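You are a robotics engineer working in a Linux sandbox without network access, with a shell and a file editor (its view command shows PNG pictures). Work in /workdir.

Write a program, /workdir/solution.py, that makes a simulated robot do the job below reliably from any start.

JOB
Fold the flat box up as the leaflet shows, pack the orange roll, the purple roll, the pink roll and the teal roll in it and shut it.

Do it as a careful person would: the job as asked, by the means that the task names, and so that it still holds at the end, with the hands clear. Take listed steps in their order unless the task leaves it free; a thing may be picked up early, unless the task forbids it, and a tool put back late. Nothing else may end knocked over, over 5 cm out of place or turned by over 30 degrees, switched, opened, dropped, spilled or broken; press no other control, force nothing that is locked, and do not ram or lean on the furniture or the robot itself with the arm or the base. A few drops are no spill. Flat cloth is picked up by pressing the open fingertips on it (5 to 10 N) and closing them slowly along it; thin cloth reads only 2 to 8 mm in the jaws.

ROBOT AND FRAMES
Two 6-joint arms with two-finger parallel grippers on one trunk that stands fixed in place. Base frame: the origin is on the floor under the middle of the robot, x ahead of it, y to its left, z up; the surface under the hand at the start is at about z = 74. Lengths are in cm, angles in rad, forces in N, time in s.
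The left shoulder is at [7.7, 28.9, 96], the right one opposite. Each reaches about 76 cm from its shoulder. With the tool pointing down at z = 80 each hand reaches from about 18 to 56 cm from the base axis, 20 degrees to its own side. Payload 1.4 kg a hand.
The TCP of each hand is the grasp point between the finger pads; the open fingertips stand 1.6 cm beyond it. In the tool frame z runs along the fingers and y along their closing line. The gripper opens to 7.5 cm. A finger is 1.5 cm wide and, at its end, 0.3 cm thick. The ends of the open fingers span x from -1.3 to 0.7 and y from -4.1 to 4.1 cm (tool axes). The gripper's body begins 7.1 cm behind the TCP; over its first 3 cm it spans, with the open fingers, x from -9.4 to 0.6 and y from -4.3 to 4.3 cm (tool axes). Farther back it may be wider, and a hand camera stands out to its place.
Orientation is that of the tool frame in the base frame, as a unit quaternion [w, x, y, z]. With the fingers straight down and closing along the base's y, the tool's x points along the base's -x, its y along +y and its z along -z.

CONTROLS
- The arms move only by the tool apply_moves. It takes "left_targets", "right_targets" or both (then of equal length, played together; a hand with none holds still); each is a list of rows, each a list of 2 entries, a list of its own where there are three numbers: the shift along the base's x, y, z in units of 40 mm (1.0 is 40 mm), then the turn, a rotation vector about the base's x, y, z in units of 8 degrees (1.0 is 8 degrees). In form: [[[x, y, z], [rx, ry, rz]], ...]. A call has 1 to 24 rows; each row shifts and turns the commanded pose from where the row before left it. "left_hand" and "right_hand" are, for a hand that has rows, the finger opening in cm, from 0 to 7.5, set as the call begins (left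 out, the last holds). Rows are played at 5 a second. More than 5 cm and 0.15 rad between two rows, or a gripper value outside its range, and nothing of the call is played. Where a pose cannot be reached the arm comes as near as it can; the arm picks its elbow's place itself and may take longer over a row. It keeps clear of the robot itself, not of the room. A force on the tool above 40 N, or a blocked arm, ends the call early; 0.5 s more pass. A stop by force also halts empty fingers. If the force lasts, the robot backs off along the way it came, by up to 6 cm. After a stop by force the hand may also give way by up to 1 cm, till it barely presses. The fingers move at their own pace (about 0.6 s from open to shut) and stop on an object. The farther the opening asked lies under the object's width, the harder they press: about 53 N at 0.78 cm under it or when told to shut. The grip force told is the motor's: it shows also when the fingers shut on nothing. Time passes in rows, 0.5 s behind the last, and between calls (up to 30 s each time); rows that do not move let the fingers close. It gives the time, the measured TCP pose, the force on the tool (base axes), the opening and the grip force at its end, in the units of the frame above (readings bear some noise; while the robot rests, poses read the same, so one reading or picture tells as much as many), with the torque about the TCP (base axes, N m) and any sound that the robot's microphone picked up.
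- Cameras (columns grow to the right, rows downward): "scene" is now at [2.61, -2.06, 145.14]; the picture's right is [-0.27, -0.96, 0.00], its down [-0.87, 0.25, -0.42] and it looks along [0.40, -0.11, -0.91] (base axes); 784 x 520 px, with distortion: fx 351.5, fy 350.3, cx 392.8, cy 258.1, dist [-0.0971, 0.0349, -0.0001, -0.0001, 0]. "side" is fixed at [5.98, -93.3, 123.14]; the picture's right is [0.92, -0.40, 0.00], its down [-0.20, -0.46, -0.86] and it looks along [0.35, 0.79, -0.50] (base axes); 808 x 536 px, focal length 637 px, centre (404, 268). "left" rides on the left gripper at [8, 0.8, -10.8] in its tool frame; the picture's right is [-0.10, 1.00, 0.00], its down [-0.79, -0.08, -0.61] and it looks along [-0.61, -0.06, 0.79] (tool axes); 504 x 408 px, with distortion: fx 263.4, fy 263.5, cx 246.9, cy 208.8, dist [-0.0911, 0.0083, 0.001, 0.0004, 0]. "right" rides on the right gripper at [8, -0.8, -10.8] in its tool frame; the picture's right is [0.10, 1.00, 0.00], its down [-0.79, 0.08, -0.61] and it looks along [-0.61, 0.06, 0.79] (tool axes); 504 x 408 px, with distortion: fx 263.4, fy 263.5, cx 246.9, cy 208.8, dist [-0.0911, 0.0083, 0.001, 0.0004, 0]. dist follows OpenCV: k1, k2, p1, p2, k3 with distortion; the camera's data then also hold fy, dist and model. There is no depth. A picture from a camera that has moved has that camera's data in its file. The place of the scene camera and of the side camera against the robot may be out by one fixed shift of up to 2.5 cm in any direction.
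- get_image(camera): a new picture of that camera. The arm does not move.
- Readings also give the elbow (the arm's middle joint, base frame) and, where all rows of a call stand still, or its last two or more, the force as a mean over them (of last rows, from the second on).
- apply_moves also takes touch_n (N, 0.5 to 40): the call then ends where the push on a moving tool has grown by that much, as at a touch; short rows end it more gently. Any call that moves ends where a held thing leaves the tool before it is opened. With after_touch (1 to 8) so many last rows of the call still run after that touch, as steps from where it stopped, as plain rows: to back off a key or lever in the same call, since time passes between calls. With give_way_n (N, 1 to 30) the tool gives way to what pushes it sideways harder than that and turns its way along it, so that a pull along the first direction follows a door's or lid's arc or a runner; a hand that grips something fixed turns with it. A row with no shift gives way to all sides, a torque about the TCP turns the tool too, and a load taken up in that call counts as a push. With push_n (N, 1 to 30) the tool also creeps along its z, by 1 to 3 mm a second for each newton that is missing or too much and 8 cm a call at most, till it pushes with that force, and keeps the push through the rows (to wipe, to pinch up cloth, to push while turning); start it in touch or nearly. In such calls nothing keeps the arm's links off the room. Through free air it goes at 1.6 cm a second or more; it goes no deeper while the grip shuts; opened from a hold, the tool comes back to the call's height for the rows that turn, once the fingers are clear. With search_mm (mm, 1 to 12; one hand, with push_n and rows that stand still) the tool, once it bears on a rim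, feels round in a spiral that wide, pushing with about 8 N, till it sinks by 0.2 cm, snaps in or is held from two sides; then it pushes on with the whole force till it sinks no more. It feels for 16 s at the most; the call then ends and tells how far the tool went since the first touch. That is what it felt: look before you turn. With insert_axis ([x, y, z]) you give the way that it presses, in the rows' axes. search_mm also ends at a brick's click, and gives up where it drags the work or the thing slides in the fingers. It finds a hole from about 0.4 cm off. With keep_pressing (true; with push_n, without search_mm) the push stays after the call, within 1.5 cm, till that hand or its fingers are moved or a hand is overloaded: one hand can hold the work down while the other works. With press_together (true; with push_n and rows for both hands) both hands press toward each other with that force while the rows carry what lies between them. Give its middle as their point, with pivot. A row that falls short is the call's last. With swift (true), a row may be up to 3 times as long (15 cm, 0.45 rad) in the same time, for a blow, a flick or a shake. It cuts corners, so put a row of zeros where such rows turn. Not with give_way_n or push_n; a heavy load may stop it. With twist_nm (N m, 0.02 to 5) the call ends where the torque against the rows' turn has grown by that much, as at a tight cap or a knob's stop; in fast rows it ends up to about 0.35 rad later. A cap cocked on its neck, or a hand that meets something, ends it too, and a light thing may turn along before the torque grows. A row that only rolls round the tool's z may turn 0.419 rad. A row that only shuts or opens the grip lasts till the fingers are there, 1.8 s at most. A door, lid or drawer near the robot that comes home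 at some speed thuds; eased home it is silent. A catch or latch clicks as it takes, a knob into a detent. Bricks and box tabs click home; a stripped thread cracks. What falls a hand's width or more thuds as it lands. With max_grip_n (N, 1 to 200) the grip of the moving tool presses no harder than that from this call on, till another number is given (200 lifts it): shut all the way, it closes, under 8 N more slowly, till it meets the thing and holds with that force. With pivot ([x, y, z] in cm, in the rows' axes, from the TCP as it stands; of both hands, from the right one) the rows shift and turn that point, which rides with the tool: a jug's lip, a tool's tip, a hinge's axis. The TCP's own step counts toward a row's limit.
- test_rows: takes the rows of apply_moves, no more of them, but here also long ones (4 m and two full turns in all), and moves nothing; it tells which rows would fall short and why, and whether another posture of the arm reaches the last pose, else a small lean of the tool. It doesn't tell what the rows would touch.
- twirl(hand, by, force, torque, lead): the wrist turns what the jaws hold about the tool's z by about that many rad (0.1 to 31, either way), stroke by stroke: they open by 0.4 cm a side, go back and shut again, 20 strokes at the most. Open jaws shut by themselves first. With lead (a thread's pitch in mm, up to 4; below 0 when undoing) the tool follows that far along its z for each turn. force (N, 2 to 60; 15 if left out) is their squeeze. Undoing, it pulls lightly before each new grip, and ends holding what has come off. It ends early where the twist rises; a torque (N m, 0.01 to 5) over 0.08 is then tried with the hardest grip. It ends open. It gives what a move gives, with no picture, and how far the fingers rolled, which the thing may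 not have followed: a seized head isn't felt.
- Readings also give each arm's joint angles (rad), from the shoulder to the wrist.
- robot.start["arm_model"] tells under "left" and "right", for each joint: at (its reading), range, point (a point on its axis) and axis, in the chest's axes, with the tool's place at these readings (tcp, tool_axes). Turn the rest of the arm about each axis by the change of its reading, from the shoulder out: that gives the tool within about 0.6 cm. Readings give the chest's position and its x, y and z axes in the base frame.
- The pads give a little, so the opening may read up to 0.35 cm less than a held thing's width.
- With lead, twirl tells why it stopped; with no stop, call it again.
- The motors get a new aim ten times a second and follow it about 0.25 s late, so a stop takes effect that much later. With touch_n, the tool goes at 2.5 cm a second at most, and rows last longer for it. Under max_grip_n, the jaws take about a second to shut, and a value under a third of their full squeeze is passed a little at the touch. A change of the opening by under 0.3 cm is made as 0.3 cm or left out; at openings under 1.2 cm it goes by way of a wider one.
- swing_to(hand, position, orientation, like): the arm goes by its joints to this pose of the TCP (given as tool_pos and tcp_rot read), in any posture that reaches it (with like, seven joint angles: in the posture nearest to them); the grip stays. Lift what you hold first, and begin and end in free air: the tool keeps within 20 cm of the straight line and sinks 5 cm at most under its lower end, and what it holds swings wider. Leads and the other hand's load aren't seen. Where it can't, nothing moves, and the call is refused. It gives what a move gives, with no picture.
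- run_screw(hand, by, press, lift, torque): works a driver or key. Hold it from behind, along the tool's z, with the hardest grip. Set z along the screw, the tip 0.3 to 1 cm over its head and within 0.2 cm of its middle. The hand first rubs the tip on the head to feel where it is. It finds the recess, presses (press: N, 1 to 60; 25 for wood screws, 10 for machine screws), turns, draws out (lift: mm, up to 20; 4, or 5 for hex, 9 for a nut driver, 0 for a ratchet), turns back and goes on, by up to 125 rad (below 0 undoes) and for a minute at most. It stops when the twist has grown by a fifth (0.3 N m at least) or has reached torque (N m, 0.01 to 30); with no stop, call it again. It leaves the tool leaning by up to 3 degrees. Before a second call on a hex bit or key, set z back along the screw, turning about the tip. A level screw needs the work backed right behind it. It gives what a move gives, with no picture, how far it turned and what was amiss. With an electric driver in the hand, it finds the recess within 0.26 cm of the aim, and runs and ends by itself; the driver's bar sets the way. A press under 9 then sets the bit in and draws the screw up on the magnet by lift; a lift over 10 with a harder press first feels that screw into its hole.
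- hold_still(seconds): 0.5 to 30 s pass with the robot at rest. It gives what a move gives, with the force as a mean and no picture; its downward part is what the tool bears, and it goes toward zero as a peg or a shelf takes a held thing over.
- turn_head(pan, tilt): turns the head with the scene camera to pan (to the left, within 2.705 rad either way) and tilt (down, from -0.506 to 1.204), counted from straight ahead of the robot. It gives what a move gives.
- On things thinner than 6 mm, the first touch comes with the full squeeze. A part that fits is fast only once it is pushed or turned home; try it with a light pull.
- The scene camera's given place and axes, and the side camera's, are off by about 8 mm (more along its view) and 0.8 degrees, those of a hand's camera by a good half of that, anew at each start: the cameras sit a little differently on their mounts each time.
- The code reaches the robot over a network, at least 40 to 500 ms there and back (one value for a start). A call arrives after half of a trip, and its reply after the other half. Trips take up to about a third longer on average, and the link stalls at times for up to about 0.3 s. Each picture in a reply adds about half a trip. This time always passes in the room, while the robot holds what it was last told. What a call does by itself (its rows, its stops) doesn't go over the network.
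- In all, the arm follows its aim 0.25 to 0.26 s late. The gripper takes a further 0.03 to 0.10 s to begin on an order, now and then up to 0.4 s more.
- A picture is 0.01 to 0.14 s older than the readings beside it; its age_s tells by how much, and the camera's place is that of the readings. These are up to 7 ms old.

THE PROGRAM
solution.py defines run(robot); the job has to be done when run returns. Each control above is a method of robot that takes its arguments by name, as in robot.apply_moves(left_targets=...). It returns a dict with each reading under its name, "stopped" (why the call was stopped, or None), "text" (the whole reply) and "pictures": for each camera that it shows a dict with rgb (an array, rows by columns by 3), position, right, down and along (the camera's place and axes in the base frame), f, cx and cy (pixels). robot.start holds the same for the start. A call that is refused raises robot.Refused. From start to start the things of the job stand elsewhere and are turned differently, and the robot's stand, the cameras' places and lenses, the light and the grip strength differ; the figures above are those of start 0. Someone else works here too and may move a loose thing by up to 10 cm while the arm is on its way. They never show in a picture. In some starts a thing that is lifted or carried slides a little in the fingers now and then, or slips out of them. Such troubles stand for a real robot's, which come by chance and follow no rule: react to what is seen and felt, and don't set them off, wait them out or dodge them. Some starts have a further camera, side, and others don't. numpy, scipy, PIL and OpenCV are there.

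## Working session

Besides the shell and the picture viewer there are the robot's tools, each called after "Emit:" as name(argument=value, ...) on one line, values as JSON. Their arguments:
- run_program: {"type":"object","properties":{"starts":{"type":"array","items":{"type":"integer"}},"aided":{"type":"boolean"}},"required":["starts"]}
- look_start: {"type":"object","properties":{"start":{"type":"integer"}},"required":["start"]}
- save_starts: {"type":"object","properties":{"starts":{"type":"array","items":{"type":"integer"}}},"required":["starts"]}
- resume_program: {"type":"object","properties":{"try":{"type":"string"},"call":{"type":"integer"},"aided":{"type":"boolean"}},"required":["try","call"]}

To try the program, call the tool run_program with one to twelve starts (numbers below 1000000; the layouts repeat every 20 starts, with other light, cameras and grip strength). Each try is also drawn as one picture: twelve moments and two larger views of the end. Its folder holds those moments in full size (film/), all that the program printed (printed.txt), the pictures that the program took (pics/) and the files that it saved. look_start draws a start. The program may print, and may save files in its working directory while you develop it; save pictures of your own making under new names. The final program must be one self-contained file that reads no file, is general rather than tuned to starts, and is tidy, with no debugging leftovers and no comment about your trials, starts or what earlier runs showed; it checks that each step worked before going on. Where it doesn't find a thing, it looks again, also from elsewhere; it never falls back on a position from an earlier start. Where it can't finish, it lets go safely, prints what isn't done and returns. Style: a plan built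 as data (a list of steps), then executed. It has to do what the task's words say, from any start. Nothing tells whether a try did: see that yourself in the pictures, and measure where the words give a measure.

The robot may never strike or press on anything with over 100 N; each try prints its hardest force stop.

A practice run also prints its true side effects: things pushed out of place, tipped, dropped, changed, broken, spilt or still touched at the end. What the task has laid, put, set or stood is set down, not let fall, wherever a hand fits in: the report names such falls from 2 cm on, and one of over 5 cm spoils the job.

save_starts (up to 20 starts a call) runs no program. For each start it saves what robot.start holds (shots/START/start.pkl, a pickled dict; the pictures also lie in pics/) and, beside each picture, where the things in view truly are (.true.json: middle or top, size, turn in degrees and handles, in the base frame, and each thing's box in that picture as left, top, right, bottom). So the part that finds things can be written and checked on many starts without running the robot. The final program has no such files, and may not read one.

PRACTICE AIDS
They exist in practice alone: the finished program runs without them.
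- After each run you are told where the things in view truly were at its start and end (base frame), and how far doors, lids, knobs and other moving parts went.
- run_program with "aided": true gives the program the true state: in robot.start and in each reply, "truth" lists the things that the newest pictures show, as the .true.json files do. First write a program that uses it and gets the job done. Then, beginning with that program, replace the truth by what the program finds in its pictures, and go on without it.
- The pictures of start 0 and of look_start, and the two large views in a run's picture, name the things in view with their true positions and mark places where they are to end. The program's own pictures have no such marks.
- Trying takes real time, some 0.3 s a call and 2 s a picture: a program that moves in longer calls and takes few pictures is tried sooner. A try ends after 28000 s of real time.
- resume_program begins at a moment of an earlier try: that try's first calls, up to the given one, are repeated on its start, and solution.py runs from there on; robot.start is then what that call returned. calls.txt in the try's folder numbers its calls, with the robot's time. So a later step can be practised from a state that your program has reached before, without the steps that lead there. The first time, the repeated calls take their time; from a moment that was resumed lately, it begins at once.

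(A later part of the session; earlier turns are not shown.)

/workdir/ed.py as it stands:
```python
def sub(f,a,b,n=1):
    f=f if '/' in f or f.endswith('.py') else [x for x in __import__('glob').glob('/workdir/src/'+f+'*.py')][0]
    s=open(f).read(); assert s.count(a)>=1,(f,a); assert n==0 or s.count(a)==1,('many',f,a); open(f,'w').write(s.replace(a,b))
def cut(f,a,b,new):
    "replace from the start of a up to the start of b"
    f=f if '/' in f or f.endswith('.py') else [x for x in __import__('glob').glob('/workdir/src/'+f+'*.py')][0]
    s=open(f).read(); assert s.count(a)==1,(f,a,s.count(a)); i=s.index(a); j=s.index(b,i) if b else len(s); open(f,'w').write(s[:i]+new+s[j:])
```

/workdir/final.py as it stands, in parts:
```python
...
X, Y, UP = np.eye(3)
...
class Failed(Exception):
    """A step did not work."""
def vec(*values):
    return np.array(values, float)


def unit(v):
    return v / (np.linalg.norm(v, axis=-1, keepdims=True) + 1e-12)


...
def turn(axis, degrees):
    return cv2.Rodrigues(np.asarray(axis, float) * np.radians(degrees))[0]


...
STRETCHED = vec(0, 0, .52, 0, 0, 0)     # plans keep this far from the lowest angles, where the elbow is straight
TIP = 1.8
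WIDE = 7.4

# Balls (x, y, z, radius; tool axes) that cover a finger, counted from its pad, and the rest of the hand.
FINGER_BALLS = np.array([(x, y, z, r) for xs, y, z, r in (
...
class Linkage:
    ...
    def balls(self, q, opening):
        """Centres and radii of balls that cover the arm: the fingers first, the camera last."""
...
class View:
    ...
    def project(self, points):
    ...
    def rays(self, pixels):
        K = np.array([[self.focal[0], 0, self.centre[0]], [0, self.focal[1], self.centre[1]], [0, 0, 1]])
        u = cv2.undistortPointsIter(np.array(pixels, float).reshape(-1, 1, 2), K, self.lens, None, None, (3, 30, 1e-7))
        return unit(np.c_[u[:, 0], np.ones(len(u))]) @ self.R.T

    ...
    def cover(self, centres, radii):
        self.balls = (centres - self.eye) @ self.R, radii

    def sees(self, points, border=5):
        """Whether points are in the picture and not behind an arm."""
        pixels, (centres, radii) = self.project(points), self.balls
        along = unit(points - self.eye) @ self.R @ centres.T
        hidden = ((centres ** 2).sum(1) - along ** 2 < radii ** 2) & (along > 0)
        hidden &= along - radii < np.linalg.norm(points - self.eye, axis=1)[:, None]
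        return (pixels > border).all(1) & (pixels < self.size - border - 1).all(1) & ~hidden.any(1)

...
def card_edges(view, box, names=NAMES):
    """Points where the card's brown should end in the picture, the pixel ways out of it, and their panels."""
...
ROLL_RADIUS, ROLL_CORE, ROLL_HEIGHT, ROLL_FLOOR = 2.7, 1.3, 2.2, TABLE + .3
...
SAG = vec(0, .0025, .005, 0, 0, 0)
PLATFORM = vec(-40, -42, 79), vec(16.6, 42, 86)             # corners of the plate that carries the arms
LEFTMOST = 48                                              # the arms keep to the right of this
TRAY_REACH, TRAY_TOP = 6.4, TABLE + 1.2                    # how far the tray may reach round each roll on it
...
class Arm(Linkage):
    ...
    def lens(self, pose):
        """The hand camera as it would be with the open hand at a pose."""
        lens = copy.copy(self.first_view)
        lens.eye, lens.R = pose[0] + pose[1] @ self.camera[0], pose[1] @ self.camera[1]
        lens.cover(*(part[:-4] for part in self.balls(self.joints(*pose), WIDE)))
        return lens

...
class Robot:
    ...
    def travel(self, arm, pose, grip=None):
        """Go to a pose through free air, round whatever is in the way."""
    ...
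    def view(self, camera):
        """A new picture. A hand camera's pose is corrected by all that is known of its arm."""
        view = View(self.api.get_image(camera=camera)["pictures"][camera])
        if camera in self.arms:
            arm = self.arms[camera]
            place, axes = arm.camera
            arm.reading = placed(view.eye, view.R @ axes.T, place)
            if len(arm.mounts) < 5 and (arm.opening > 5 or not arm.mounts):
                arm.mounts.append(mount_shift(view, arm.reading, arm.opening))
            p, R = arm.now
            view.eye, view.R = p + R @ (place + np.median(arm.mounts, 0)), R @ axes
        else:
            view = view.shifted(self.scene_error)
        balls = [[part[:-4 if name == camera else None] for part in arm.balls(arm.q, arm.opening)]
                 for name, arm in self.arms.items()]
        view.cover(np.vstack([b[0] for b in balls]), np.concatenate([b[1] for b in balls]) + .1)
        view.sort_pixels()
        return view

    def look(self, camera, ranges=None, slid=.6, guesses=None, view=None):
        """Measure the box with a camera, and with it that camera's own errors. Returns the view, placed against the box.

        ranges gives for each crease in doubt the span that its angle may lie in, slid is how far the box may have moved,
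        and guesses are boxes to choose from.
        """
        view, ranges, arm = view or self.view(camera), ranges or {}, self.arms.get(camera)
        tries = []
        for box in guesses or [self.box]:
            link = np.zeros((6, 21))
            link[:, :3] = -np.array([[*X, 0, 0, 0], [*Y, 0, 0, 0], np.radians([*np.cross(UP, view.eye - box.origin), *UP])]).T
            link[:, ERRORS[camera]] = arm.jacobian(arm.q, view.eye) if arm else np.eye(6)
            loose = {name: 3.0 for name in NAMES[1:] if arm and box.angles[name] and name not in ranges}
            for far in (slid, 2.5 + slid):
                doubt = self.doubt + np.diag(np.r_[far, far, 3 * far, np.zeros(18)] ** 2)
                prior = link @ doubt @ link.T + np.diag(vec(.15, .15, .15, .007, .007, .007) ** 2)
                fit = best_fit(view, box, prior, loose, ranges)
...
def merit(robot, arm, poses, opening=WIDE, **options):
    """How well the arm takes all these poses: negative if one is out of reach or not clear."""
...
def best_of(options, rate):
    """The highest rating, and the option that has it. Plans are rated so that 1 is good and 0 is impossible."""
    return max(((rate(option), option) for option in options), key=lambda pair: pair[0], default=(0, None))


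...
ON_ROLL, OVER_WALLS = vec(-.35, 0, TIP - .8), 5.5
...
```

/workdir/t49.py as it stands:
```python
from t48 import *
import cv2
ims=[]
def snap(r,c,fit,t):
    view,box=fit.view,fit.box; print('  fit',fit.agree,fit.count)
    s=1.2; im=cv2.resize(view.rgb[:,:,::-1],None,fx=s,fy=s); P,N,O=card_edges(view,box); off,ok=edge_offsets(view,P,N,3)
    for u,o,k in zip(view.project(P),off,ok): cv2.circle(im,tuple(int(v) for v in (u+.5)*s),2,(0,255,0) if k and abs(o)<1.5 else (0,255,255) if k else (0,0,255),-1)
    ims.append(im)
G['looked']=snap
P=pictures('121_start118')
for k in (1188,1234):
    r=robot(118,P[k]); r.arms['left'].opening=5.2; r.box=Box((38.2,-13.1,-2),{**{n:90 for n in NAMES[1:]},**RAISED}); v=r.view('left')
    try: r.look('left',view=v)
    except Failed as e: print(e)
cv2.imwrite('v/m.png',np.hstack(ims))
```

```bash
cd /workdir; sed -n 1,175p src/e_roll.py; grep -n "def press_home" -A45 src/g_front.py
```

```text
# ---------------------------------------------------------------- folding a panel off the table

SLIDES = 62              # above this slant between a panel and a pad, its edge slides
PRESS, INWARD = 22, 3    # how the thumb bears on the card, N
OVERTURNING = vec(-5, -17)      # the same, while it pushes a steep panel over
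PINCHED = 14             # from this angle on, an edge is high enough to be pinched
CREASE_YIELD = 1.25      # N cm for each cm of crease
CREASE_LENGTH = {name: 3.5 if "ear" in name else 15 if "wing" in name else 14.4 if name == "flap" else 16 for name in NAMES}
WIDTH = {"far side": 3.92, "near side": 3.92, "front wall": 3.89, "wall top": .68, "inner wall": 3.71,
         "back wall": 3.92, "lid": 16.27, "flap": 3.1, "far wing": 3.1, "near wing": 3.1}


def springs_back_to(angle):
    return np.maximum(.6 * (angle - 13), 0)


def crease_torque(name, angle, rest):
    return CREASE_YIELD * CREASE_LENGTH[name] * np.clip((angle - rest) / (15 + rest / 1.5), -1, 1)


def heading(degrees):
    return vec(cos(degrees), sin(degrees))


def cross(a, b):
    return a[0] * b[1] - a[1] * b[0]


class Section:
    """A hand in a cut across a chain of panels. Points are (out, up) from the first crease, which lies on the table."""

    def __init__(self, robot, arm, chain, along, lean, flip):
        self.robot, self.arm, self.chain = robot, arm, chain
        self.along, self.lean, self.flip = along, lean, flip
        self.widths = np.array([WIDTH[name] for name in chain])
        self.aim()

    def aim(self):
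        middle, self.axis = self.robot.box.crease(self.chain[0])
        self.axis = unit(self.axis * [1, 1, 0])
        self.middle, self.out = middle + self.axis * self.along, np.cross(UP, self.axis)
        self.rests = np.array([self.robot.box.angles[name] for name in self.chain])

    def point(self, out, up):
        return self.middle + self.out * out + UP * up

    def pose(self, point, roll, side=0, back=0):
        """The hand with its fingertips' line through point, which lies side cm outward of the jaws' middle."""
        R = tool(self.out, roll, self.lean, self.flip)
        corner = .55 * np.sign(self.lean * self.flip)
        return placed(self.point(*(point + back * heading(roll + 90))), R, (corner, self.flip * side, TIP))

    def thumbed(self, roll, opening, thumb, back=0):
        return self.pose(thumb, roll, -opening / 2, back)

    def bear(self, roll, opening, thumb, force, twist=0, **options):
        """Roll the hand about the thumb, which exerts a force on the card."""
        goal = self.thumbed(roll, opening, thumb)
        self.robot.move(self.arm, goal, load=self.load(goal, thumb, force, twist), **options)

    def load(self, pose, point, force, twist=0):
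        """A force (out, up) at a point, and a torque that folds."""
        return wrench(self.out * force[0] + UP * force[1], self.point(*point) - pose[0]) + np.r_[0, 0, 0, self.axis * twist]

    def bent(self, total):
        """The creases' angles with the last panel at this angle: they share alike until the first one yields."""
        shares = np.full(len(self.chain), min((total - self.rests.sum()) / len(self.chain), 14.0))
        return self.rests + np.r_[total - self.rests.sum() - shares[1:].sum(), shares[1:]]

    def left_by(self, total):
        """The angles that the creases keep once the last panel has been at this angle."""
        return np.maximum(self.rests, springs_back_to(self.bent(total)))

    def corners(self, angles):
        slopes = np.cumsum(angles)
        return np.cumsum(np.c_[np.r_[0, self.widths * cos(slopes)], np.r_[0, self.widths * sin(slopes)]], 0)

    def edge(self, angles):
        """The outer rim of the last panel's edge."""
        return self.corners(angles)[-1] + HALF * heading(sum(angles) - 90)

    def total_at(self, height):
        """The last panel's angle when its edge is at this height."""
        totals = np.arange(0, 91, 5.)
        return np.interp(height, [self.edge(self.bent(total))[1] for total in totals], totals)

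    def grip(self, total, inset, depth, steepest=90):
        """The roll, the opening and the thumb's place that hold the panel at an angle; None if there are none.

        The thumb stands inset from the crease. The edge sticks depth up the other pad until the panel slants
        enough to let it slide.
        """
        roll, way, deep = 0, heading(total), np.interp(total, (115, 140), (.38, .28)) * self.widths.sum()

        def roll_for(depth):
            roll = np.degrees(np.arctan2(*edge[::-1]) - np.arcsin(min(1, depth / np.linalg.norm(edge))))
            return roll if total - roll < 90 else np.degrees(np.arctan2(*(edge - depth * way)[::-1]))

        for _ in range(2):
            thumb = vec(-inset, HALF + .28 * sin(np.clip(roll, 0, steepest)))
            edge = self.edge(self.bent(total)) - thumb
            roll = roll_for(np.interp(total - roll_for(depth), (SLIDES, SLIDES + 25), (depth, deep)))
        locked, roll = roll > steepest > total - SLIDES, min(roll, steepest)
        opening = edge @ heading(roll) if total - roll < 90 else cross(edge, way) / sin(total - roll)
        return None if locked or opening < 1.3 or edge @ heading(roll) < .45 else (roll, opening, thumb)

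    def pinch(self, angles, roll, depth, back=0):
        """With the edge depth up the outer pad and the inner fingertip on the panel: the pose and the opening."""
        slant = min(sum(angles) - roll, 90)
        opening = (depth * cos(slant) + 2 * HALF) / sin(slant)
        return self.pose(self.edge(angles), roll, opening / 2, back - depth), opening

    def bending(self, pose, angles, press):
        """The load that bends the creases while it keeps the first one on the table."""
        return self.load(pose, (0, 0), (0, -press), crease_torque(self.chain[0], angles[0], self.rests[0]))

    def room(self, poses, opening, press=5, also=()):
        """For each pose how well the arm takes it; negative if it does not."""
        q = joints_of(self.arm, poses)
        touching = [PANELS[self.chain[0]][0]] + family(self.chain[0]) + list(also)
        room = np.minimum(self.arm.margin(q) * 10 - .5, 3 * (self.middle[0] - self.robot.brink))
        reached = room > 0
        if reached.any():
            room[reached] = np.minimum(room[reached], self.robot.clearance(self.arm, q[reached], opening, None, touching, False, press) - .3)
        return room


def sections(robot, chain, leans=range(-30, 31, 10)):
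    return [Section(robot, arm, chain, along, lean, flip)
            for arm in robot.arms.values() for along in (0, -1.5, 1.5, -3, 3) for lean in leans for flip in (1, -1)]


def first_grip(cut):
    """How far behind the crease the thumb can stand, and how far up the other pad the edge then lies."""
    width, rest = cut.widths.sum(), cut.rests.sum()
    share, opening = (.38, WIDE - .5) if rest < 50 else (.6, 6.6)
    depth = np.clip(cut.edge(cut.rests)[1], 0, share * width)
    return next(d for d in np.arange(width + 1.5, 0, -.05) if cut.grip(rest, d, depth)[1] < opening), depth


def over_thumb(cut, roll, opening, thumb, height):
    """The hand above its place; at a raised panel it keeps further out, so that the outer finger clears the edge."""
    return lifted(cut.thumbed(roll, opening, thumb + vec(min(cut.edge(cut.rests)[1] / 2, 1, -thumb[0] / 3), 0)), height)


def plan_thumb(robot, chain):
    """The hand and its place that fold a chain best. A panel that lies nearly flat only rises with an upright hand."""
    flat = sum(robot.box.angles[name] for name in chain) < 9
    cuts = sections(robot, chain, (0,) if flat else (0, -10, 10, -20, 20))
    inset, depth = first_grip(cuts[0])
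    first, opening, thumb = cuts[0].grip(cuts[0].rests.sum(), inset, depth)
    rolls = np.r_[first, np.arange(38, first, -5.)[::-1]]

    def rate(cut):
        poses = [over_thumb(cut, first, opening, thumb, 7)] + [cut.thumbed(roll, opening, thumb) for roll in rolls]
        rooms = np.minimum.accumulate(cut.room(poses, WIDE, PRESS))[1:]
        cut.steepest, room = rolls[rooms > 0].max(initial=0), rooms[rolls >= 20][0]
        if room <= 0:
            return 0
        if cut.rests.sum() < 40:
            strain = max(cut.arm.lead(cut.arm.joints(*poses[1]), wrench(-PRESS * UP)) - 8.3, 0)
        else:
            rolled = cut.thumbed(min(27, cut.steepest), opening, thumb)
            strain = max(cut.arm.lead(cut.arm.joints(*rolled), cut.load(rolled, thumb, OVERTURNING)) - 10, 0) / 2
        return max(.05, min(room, 1.5) / 4 + cut.steepest / 45 - abs(cut.lean) / 150 - abs(cut.along) / 70 - strain / 3)

    return best_of(cuts, rate)


def plant_thumb(robot, chain, press=PRESS, inset=np.inf):
    """Press one finger on the card, at most inset behind a crease, with the other on the table at the panel's edge."""
    cut = planned(robot, plan_thumb, chain)
    arm, (farthest, depth) = cut.arm, first_grip(cut)
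247:def press_home(robot):
248-    """Press on the wall top with both fingertips until the inner wall's tabs are home in their slots."""
249-    arm, _, R = planned(robot, plan_press)
250-    robot.make_way(arm, [lifted(on_wall_top(robot.box, R), by) for by in (0, 5)])
251-    robot.travel(arm, lifted(on_wall_top(robot.box, R), 5), WIDE)
252-    robot.look(arm.name)
253-    pose = on_wall_top(robot.box, R)
254-    robot.move(arm, lifted(pose, 1), wait=1)
255-    robot.settle(arm, .2)
256-    pose = lifted(pose, robot.land(arm, pose))
257-    with contextlib.suppress(Stopped):
258-        for force in (5, 10, 15, 20, 24, 28):
259-            robot.move(arm, pose, load=wrench(-UP * force, TIP * R[:, 2]), wait=1)
260-            if arm.felt[2] > 26 and robot.clicks >= 2 or np.linalg.norm(arm.told[0] - pose[0]) > 7.8:
261-                break
262-    robot.move(arm, wait=4)
263-    robot.rise(arm)
```

```bash
cd /workdir; grep -n "def brace_pose" -B2 -A75 src/*.py | cut -d- -f3- | cut -c1-200 | head -110; sed -n 225,247p src/g_front.py; cat e42.py common.py | head -80; cat mock.py | head -120
```

```text
src/f_twist.py:15:def brace_pose(robot, arm, spots, partner, press=5, later=()):
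    """A pose that presses the shut fingers on one of these spots; None if there is none.

    It keeps clear of the other arm at the joints partner, and also serves with the box as it is to be later.
    """
    if robot.bracing is arm and not later and robot.clearance(arm, arm.goal, 0, touching=NAMES, other=partner) > 0:
        return arm.pose(arm.goal)
    box = robot.box
    tips = [box.at((*spot, 2 * HALF)[:3]) for spot in spots]
    poses = [placed(tip, R) for tip in tips for R, _ in BRACING]
    p, R = (np.array(part) for part in zip(*poses))
    q = np.array([arm.joints(*pose) for pose in [(p, R), (p + 5 * UP, R)] + [carried((p, R), box, each, "base") for each in later]])
    reach, upright = np.minimum(arm.margin(q).min(0) * 10 - .6, 2), np.tile([1.5 - slant / 50 for _, slant in BRACING], len(tips))
    reach[np.min([arm.pose(joints)[0][:, 0] for joints in q], 0) < robot.brink] = 0
    flat = [name for name, R, gap in zip(NAMES, box.turns, box.distances(tips[0])) if R[2, 2] > cos(15) or gap < 1.5]
    best = 0, None
    for i in np.argsort(-reach - upright):
        if reach[i] > 0 and reach[i] + upright[i] > best[0]:
            room = min(reach[i], robot.clearance(arm, q[:2, i], 0, None, flat, partner, press, -.5).min(),
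                       *(robot.clearance(arm, joints, 0, each, flat, False, press, .3) for joints, each in zip(q[2:, i], later)))
            best = max(best, ((room > 0) * (room + upright[i]), poses[i]), key=lambda pair: pair[0])
    return best[1]


def brace(robot, arm, pose, press=5, slant=0):
    """Hold the box down with one hand."""
    if robot.bracing is arm and np.allclose(pose[0], arm.pose(arm.goal)[0]):
        return
    let_go(robot)
    note("brace", arm.name, ((pose[0] + TIP * pose[1][:, 2] - robot.box.origin) @ robot.box.R).round(1), (pose[1][:, 2] @ robot.box.R).round(1))
    robot.make_way(arm, [pose, lifted(pose, 6)])
    robot.travel(arm, lifted(pose, 5), 0)
    pose = lifted(pose, robot.land(arm, pose))
    held = 0
    try:
        for force in np.r_[np.arange(7, press - 2, 7), press + vec(0, 3, 6, 9)]:
            robot.move(arm, pose, load=wrench((slant - UP) * force, TIP * pose[1][:, 2]), wait=2)
            held = force
            if force >= press and (arm.felt[2] > .75 * press or np.linalg.norm(arm.told[0] - pose[0]) > 7.8):
                break
    except Stopped:     # the arm gives no more in this posture
        for force in np.linspace(0, max(held - 1, 4), 3)[1:]:
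            robot.move(arm, pose, load=wrench((slant - UP) * force, TIP * pose[1][:, 2]), wait=1)
    robot.bracing = arm


def let_go(robot):
    arm, robot.bracing = robot.bracing, None
    if arm:
        robot.move(arm, wait=4)
        robot.rise(arm)


def ear_grips(name):
    """Ways to pinch an ear near its end (point, way, flip), each with the angle at which the inner finger meets the side."""
    side, end = np.sign(PANELS[name][1])
    out, depth = 4.05 if end > 0 else 3.65, 1.75
    for slant in (0, -12, 12, -25, -35):
        way = vec(-side * cos(slant), end * sin(slant), 0)
        for flip in (1, -1):
            edge_slant = slant + 45 * (np.cross(UP * flip, way)[1] * end > 0)
            room = out - .55 - depth * np.tan(np.radians(edge_slant))
            yield (vec(side * (12.07 - depth), end * (8.3 + out), 0), way, flip), min(180 - np.degrees(np.arctan2(.9, room)), 165)


def on_ear(box, name, grip, angle, back=None):
    """The hand that holds an ear at an angle; with back, it is astride the ear as that stands, so far above it."""
    pose = pinched(box.folded({PANELS[name][0]: 90, name: angle}), name, *grip)
    return pose if back is None else placed(box.on(name, grip[0]), pose[1], (0, 0, TIP + back))


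def plan_ear(robot, name):
    box, wall, side = robot.box, PANELS[name][0], np.sign(PANELS[name][1][0])
    rest = box.angles[name]

    def span(arm, grip, most):
    for stage in SHEARING:
        go(stage, grip=0, squeeze=22, wait=2)
    robot.move(arm, grip=3, load=arm.load * [1, 1, 1, 0, 0, 0], wait=3)
    robot.move(arm, wait=2)
    robot.rise(arm, 6)
    robot.box = robot.box.folded(LOCKED)


def on_wall_top(box, R):
    return placed(box.at((0, 8.2, WALL_TOP + .1)), R)


def plan_press(robot):
    def rate(option):
        arm, lean, R = option
        room = merit(robot, arm, [lifted(on_wall_top(robot.box, R), by) for by in (0, 5)], other=False, press=15)
        return min(room, 1) * (1.5 - abs(lean) / 40 - .3 * (arm.name == "left"))

    return best_of([(arm, lean, tool(robot.box.R[:, 0], 0, lean, flip))
                    for arm in robot.arms.values() for lean in (0, -15, 15) for flip in (1, -1)], rate)


def press_home(robot):
RESUME=""
def run(robot):
    import time
    r=boot(robot)
    for k in range(getattr(r,'step',0),len(PLAN)):
        r.step=k; save(r); t=time.time(); c=time.process_time()
        note('==',k,PLAN[k][0],'call',r.api.n)
        if k==globals().get('UNTIL'): return
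        try: ok=attempt(r,*PLAN[k])
        except Exception: note(traceback.format_exc()); print(traceback.format_exc()[-600:]); return
        check(r,f'done {time.time()-t:.0f}s cpu {time.process_time()-c:.0f}')
        if not ok: print('Not done from step',k,PLAN[k][0]); break
    else: print('all done')
    try: clear_hands(r)
    except Failed as e: print(e)
"""Dry run without physics or pictures. usage: mock.py start [call]"""
import sys,pickle,json,glob,os,copy,types,numpy as np,cv2
from scipy.spatial.transform import Rotation as Rt
G={'__name__':'sol'}; exec(compile(open('/workdir/solution.py').read(),'solution.py','exec'),G)
def frames():
    f=sys._getframe()
    while f: yield f; f=f.f_back
def inside(n): return next((f for f in frames() if f.f_code.co_name==n),None)
LEAF={0:(60.5,-21,-6),1:(64.5,-30.5,14),2:(60,-29.5,14),3:(67.5,-12,10),4:(59,-20,0),5:(52.5,-15,14),6:(58.5,-25.5,2),7:(55,-24.5,-2),8:(60,-30,4),9:(64,-18,8)}
class Refused(Exception): pass
class Mock:
    Refused=Refused
    def __init__(s,i):
        s.start=st=pickle.load(open(f'/workdir/shots/{i}/start.pkl','rb')); s.T=T={}
        for f in glob.glob(f'/workdir/shots/{i}/pics/*.true.json'):
            for t in json.load(open(f))['things']: T[t['name']]=t
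        st['truth']=[]; s.o={k:copy.deepcopy(v) for k,v in st.items() if k not in('pictures','truth','arm_model')}; s.o['text']=''
        s.rolls={n[:-5]:np.array(t['centre'][:2]) for n,t in T.items() if n.endswith(' roll')}
    def reply(s):
        r=G.get('CUR'); f=inside('land'); s.o['heard']='click, click' if inside('press_home') else None
        for h,a in r.arms.items():
            p,R=a.pose(a.aim); s.o[h+'_tool_pos']=list(p); s.o[h+'_tcp_rot']=list(np.roll(Rt.from_matrix(R).as_quat(),1)); s.o[h+"_force"]=[0,0,8 if f and f.f_locals.get('height',1)<.1 else 0]; s.o[h+'_torque']=[0,0,0]
        s.o['time_s']+=1; s.o['stopped']=None; return dict(s.o)
    def apply_moves(s,**k):
        for h in('left','right'):
            if h+'_hand' in k: assert h+'_targets' in k; s.o[h+'_opening']=k[h+'_hand'] or (5.2 if inside('carry') and not inside('slide') else .9 if inside('roll_front') and not inside('brace') else .2)
            f=inside('fold')
            if f and h+'_targets' in k and 'opening' in f.f_locals and not inside('lift_thumb'): s.o[h+'_opening']=f.f_locals['opening']-f.f_locals['squash']; s.o[h+'_finger_force']=5
            assert len(k.get(h+'_targets',[]))<=24 and np.isfinite(np.array(k.get(h+'_targets',[0]))).all()
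        f=inside('set_down')
        if f and inside('carry'): s.rolls[inside('carry').f_locals['colour']]=(f.f_locals['pose'][0]+f.f_locals['pose'][1]@G['ON_ROLL'])[:2]
        return s.reply()
    def swing_to(s,**k): return s.reply()
    hold_still=turn_head=swing_to
i=int(sys.argv[1]); m=Mock(i); tb=m.T['flat box']; rng=np.random.default_rng(int(os.environ.get('SEED',0)))
def look(r,camera,ranges=None,slid=.6,guesses=None,view=None):
    r.box=r.box or G['Box']((*tb['centre'][:2],(tb['yaw']+360)%360-180))
    if inside('stand_up') and ranges and inside('stand_up').f_locals['name'].endswith('side'): r.box=r.box.folded({n:min(r.box.angles[n],82) for n in ranges})
    if camera!='scene' and not inside('calibrate'): r.box=G['Box'](r.box.place+rng.normal(0,1,3)*[.1,.1,.4]*(5 if inside('slide') else 1),r.box.angles)
G['Robot'].look=look; G['Robot'].view=lambda r,c:None; G['find_box']=lambda v,k:True; G['roll_pose']=lambda *a:None; G['find_roll']=lambda v,c,*a:None if a else m.rolls[c]
TR=np.mean(list(m.rolls.values()),0); L=LEAF.get(i,(TR[0]+20,TR[1]-33,5)); G['find_leaflet']=lambda v:(np.array([*L[:2],74.]),-G['turn'](G['UP'],L[2])@G['X'])
os.makedirs(f'/tmp/mock{i}',exist_ok=True); os.chdir(f'/tmp/mock{i}'); G['MOCK']=True; [os.remove(f) for f in glob.glob('*.txt')]
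if len(sys.argv)>2:
    H=pickle.load(open(glob.glob(f'/workdir/runs/{G["RESUME"]}*/state.pkl')[0],'rb')); t=[t for t,v in H.items() if pickle.loads(v)['n']==int(sys.argv[2])][0]
    m.start['time_s']=m.o['time_s']=t
if 'boot' not in G:
    _i=G['Robot'].__init__
    def init(r,api): G['CUR']=r; _i(r,api)
    G['Robot'].__init__=init
G['run'](m)
```

```bash
cd /workdir; grep -n "\.look(" -B3 src/[d-j]*.py | cut -c1-190; grep -h "not seen where" runs/11[2-9]_*/printed.txt runs/12*/printed.txt | sort | uniq -c
```

```text
src/e_roll.py-179-    note("thumb", chain, arm.name, cut.along, cut.lean, cut.flip, cut.steepest, f"rest {cut.rests.sum():.0f} inset {inset:.1f} depth {depth:.1f}")
src/e_roll.py-180-    robot.make_way(arm, [over_thumb(cut, roll, wide, thumb, 7), cut.thumbed(cut.steepest, opening, thumb)])
src/e_roll.py-181-    robot.travel(arm, over_thumb(cut, roll, wide, thumb, 7), WIDE)
src/e_roll.py:182:    robot.look(arm.name)
--
src/e_roll.py-256-    """Straddle a raised edge and shut the jaws on it, while the panel rises to the angles closed."""
src/e_roll.py-257-    arm = cut.arm
src/e_roll.py-258-    robot.travel(arm, cut.pinch(cut.rests, roll, depth, depth + 5)[0], 6)
src/e_roll.py:259:    robot.look(arm.name)
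--
src/f_twist.py-119-    note("ear", name, arm.name, *grip, angles[[0, -1]])
src/f_twist.py-120-    brace(robot, robot.other(arm), hold)
src/f_twist.py-121-    robot.travel(arm, pose(angles[0], 6), 5.5)
src/f_twist.py:122:    robot.look(arm.name)
--
src/g_front.py-148-    hold_base(robot, hold)
src/g_front.py-149-    robot.travel(cut.arm, on_front(cut, *UNDER, back=6), WIDE)
src/g_front.py-150-    guesses = [robot.box.folded(front_shape(wall, 50, inner)) for wall in (8, 25, 48) for inner in (3, 38)]
src/g_front.py:151:    robot.look("left", {"front wall": (0, 62), "inner wall": (-30, 70)}, guesses=guesses)
--
src/g_front.py-249-    arm, _, R = planned(robot, plan_press)
src/g_front.py-250-    robot.make_way(arm, [lifted(on_wall_top(robot.box, R), by) for by in (0, 5)])
src/g_front.py-251-    robot.travel(arm, lifted(on_wall_top(robot.box, R), 5), WIDE)
src/g_front.py:252:    robot.look(arm.name)
--
src/g_pack.py-73-
src/g_pack.py-74-def inspect(robot, arm, colour):
src/g_pack.py-75-    robot.move(arm, wait=1)
src/g_pack.py:76:    view = robot.look(arm.name)
--
src/g_pack.py-190-    seen = find_roll(view, colour, held[2] - 1.45)
src/g_pack.py-191-    askew = np.zeros(2) if seen is None else R[:2, 0] * np.clip((seen - held[:2]) @ R[:2, 0], -1.2, 1.2)
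src/g_pack.py-192-    trace("askew", askew, seen is None)
src/g_pack.py:193:    robot.look(arm.name, view=view)
--
src/h_lid.py-158-    wall, lid = (robot.box.angles[name] for name in ("back wall", "lid"))
src/h_lid.py-159-    if wall + lid < 60:
src/h_lid.py-160-        robot.travel(arm, placed(robot.box.at((0, -26, 19)), tool(robot.box.R[:, 1], 25, *style)), WIDE)
src/h_lid.py:161:        robot.look(arm.name, {"back wall": (wall - 20, wall + 15), "lid": (lid - 12, lid + 12)})
--
src/h_lid.py-216-    tucked = False
src/h_lid.py-217-    for tries in itertools.count():
src/h_lid.py-218-        robot.travel(arm, tucking_poses(robot.box, style)[0], CAGE)
src/h_lid.py:219:        robot.look(arm.name, {"lid": (AJAR - 15, 92), "flap": (40, 90)}, 1)
--
src/i_slide.py-61-    robot.make_way(arms[0], [lifted(carried(holds[arms[0].name], before, box, "base"), 3) for box in stages_to(before, place, 2)])
src/i_slide.py-62-    for arm in arms:
src/i_slide.py-63-        robot.travel(arm, lifted(holds[arm.name], 5), 0)
src/i_slide.py:64:    robot.look(arms[0].name)
--
src/i_slide.py-76-    robot.play({arm.name: [arm.goal] for arm in arms}, wait=3)
src/i_slide.py-77-    for arm in arms:
src/i_slide.py-78-        robot.rise(arm, 8)
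src/i_slide.py:79:    robot.look(arms[0].name, slid=2)
--
src/j_plan.py-45-    guesses = [box for box in [find_box(view, shape) for shape in shapes] + shapes if box]
src/j_plan.py-46-    if not guesses:
src/j_plan.py-47-        raise Failed("the box cannot be seen")
src/j_plan.py:48:    return robot.look("scene", slid=1.5, guesses=guesses, view=view)
--
src/j_plan.py-89-                 for x in (0, -4, 4) for y in (0, 5, 10) for swung in (0, -25, 25) for more in (0, -15, -30, -45, 15))
src/j_plan.py-90-        for pose in itertools.islice(filter(serves, poses), 1):
src/j_plan.py-91-            robot.travel(arm, pose, WIDE)
src/j_plan.py:92:            robot.look(name, slid=0)
src/j_plan.py-93-    robot.park(arm)
src/j_plan.py:94:    robot.look("scene", slid=0)
--
src/j_plan.py-146-def measure(robot, arm, name):
src/j_plan.py-147-    """Look from close by how far a panel stands up."""
src/j_plan.py-148-    face(robot, arm, name, [robot.box.folded({name: robot.box.angles[name] + off}) for off in (-10, 8)])
src/j_plan.py:149:    robot.look(arm.name, {name: (0, 88), **{ear: (-10, 0) for ear in family(name)[1:]}}, 1.5)
--
src/j_plan.py-225-        lift_off(robot, ["flap"])
src/j_plan.py-226-        arm = raise_back(robot)
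src/j_plan.py-227-        check(robot, "back")
src/j_plan.py:228:        robot.look(arm.name, {"back wall": (0, 45), "flap": (20, 80)})
      7 Trying to fold the far back ear in: the box is not seen where it should be
      7 Trying to fold the far side up: the box is not seen where it should be
      1 Trying to fold the far wing in: the box is not seen where it should be
      1 Trying to fold the flap in and the back wall up: the box is not seen where it should be
      1 Trying to fold the near front ear in: the box is not seen where it should be
      7 Trying to fold the near side up: the box is not seen where it should be
      1 Trying to fold the near wing in: the box is not seen where it should be
      1 Trying to measure the right arm: the box is not seen where it should be
      7 Trying to pack the purple roll: the box is not seen where it should be
      2 Trying to pack the teal roll: the box is not seen where it should be
      3 Trying to shut the lid: the box is not seen where it should be
```

```bash
cd /workdir; export OMP_NUM_THREADS=1 OPENBLAS_NUM_THREADS=1; cp -r src old/src_ctx28; cat ed.py; cat > /tmp/e1.py <<'EOF'
import sys; sys.path.insert(0,'/workdir')
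from ed import *
sub('c_robot','''PLATFORM = vec(-40, -42, 79), vec(16.6, 42, 86)             # corners of the plate that carries the arms
''','')
sub('a_geom','''TIP = 1.8
WIDE = 7.4
''','''TIP = 1.8
WIDE = 7.4
PLATFORM = vec(-40, -42, 79), vec(16.6, 42, 86)     # corners of the plate that carries the arms
''')
sub('b_vision','''        """Whether points are in the picture and not behind an arm."""
        pixels, (centres, radii) = self.project(points), self.balls
        along = unit(points - self.eye) @ self.R @ centres.T
''','''        """Whether points are in the picture, and behind neither an arm nor the plate that carries them."""
        pixels, rays, (centres, radii) = self.project(points), unit(points - self.eye), self.balls
        along, rim = rays @ self.R @ centres.T, PLATFORM[1] + X - self.eye
        past_plate = (rim[0] < 0) | (rays[:, 0] * rim[2] < rays[:, 2] * rim[0])
''')
sub('b_vision','''.all(1) & ~hidden.any(1)''','''.all(1) & ~hidden.any(1) & past_plate''')
sub('c_robot','''        view.cover(np.vstack([b[0] for b in balls]), np.concatenate([b[1] for b in balls]) + .1)
''','''        if self.carrying:
            p, R = self.carrying[0].now
            balls.append([p + R @ ON_ROLL, [ROLL_RADIUS + .2]])
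        view.cover(np.vstack([b[0] for b in balls]), np.concatenate([b[1] for b in balls]) + .1)
''')
EOF
python3 /tmp/e1.py; sed -i "s/r.arms\['left'\].opening=5.2; /r.arms['left'].opening=5.2; r.carrying=r.arms['left'],None; /" t48.py t49.py; python3 t48.py
```

```text
def sub(f,a,b,n=1):
    f=f if '/' in f or f.endswith('.py') else [x for x in __import__('glob').glob('/workdir/src/'+f+'*.py')][0]
    s=open(f).read(); assert s.count(a)>=1,(f,a); assert n==0 or s.count(a)==1,('many',f,a); open(f,'w').write(s.replace(a,b))
def cut(f,a,b,new):
    "replace from the start of a up to the start of b"
    f=f if '/' in f or f.endswith('.py') else [x for x in __import__('glob').glob('/workdir/src/'+f+'*.py')][0]
    s=open(f).read(); assert s.count(a)==1,(f,a,s.count(a)); i=s.index(a); j=s.index(b,i) if b else len(s); open(f,'w').write(s[:i]+new+s[j:])
184 [ 28.  -21.5  -2. ]
  fit 176 228 [1410, 1401, 1128, 1084]
[ 28.12 -21.22  -3.32]
186 [ 27.5 -21.   -2. ]
  fit 158 209 [1370, 1363, 1092, 1078]
[ 27.83 -20.88  -3.49]
188 [ 28.  -21.5  -2. ]
  fit 171 226 [1708, 1701, 1432, 1439]
[ 28.25 -21.29  -3.3 ]
190 [ 27.5 -21.5  -2. ]
  fit 156 228 [1698, 1703, 1560, 1464]
[ 28.25 -20.87  -3.86]
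1170 258
  fit 202 306 [527, 519]
[ 38.11 -13.09  -2.74]
1178 229
  fit 185 282 [320, 383]
[ 39.46 -14.81  -4.11]
1188 117
  fit 70 126 [504, 497]
[ 38.06 -13.24  -2.45]
1234 115
  fit 69 123 [496, 488]
[ 38.07 -13.24  -2.42]
```

```bash
cd /workdir; export OMP_NUM_THREADS=1 OPENBLAS_NUM_THREADS=1; sed -n 1,14p src/f_twist.py; grep -n "^WALL_TOP\|^LOCKED" src/*.py; cat > /tmp/e2.py <<'EOF'
import sys; sys.path.insert(0,'/workdir')
from ed import *
cut('c_robot','''    def look(self, camera''','''        tries = []
''','''    def overview(self, arm):
        """A free pose higher up from which the hand camera sees most of the box."""
        p, R = arm.pose(arm.goal)
        poses = [(p + UP * up, turn(R[:, 1], tilt) @ R) for up in (4, 8, 12) for tilt in (0, -20, 20)]
        count, pose = best_of(poses, lambda pose: merit(self, arm, [pose], touching=()) > 1 and len(card_edges(arm.lens(pose), self.box)[0]))
        if not count:
            raise Failed("the box is not seen where it should be")
        return pose

    def look(self, camera, ranges=None, slid=.6, guesses=None, view=None):
        """Measure the box with a camera; a hand that cannot make it out looks again from higher up and comes back.

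        ranges gives for each crease in doubt the span that its angle may lie in, slid is how far the box may have moved,
        and guesses are boxes to choose from. Returns the view, placed against the box.
        """
        view, arm = view or self.view(camera), self.arms.get(camera)
        with contextlib.suppress(Failed if arm else ()):
            return self.match(camera, view, ranges or {}, slid, guesses)
        here = arm.pose(arm.goal)
        self.travel(arm, self.overview(arm))
        view = self.match(camera, self.view(camera), ranges or {}, slid, guesses)
        self.travel(arm, here)
        return view

    def match(self, camera, view, ranges, slid, guesses):
        """Fit the box to a picture, and with it that camera's own errors."""
        arm = self.arms.get(camera)
''')
EOF
python3 /tmp/e2.py; python3 - <<'EOF'
import contextlib
try:
    with contextlib.suppress(()): raise ValueError
except ValueError: print('ok passes through')
EOF
```

```text
# ---------------------------------------------------------------- folding a raised panel, with the other hand holding the box

BRACING = [(tool(turn(UP, heading) @ X, roll, lean), np.hypot(roll, lean))
           for heading in range(0, 360, 30) for roll in (0, 15, -15, 30, -30, 45, -45) for lean in (0, 20, -20, -40)]


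def pinched(box, name, point, way, flip, back=0):
    """The hand with its fingertips round a point of a panel, pointing along way (both as on the flat blank)."""
    R = box.turns[NAMES.index(name)] @ np.c_[np.cross(UP * flip, way), UP * flip, way]
    return placed(box.on(name, point), R, (0, 0, TIP + back))


src/g_front.py:6:WALL_TOP = 4.22
src/g_front.py:18:LOCKED = dict.fromkeys(FRONT + ["far side", "near side", "far front ear", "near front ear"], 89)
ok passes through
```

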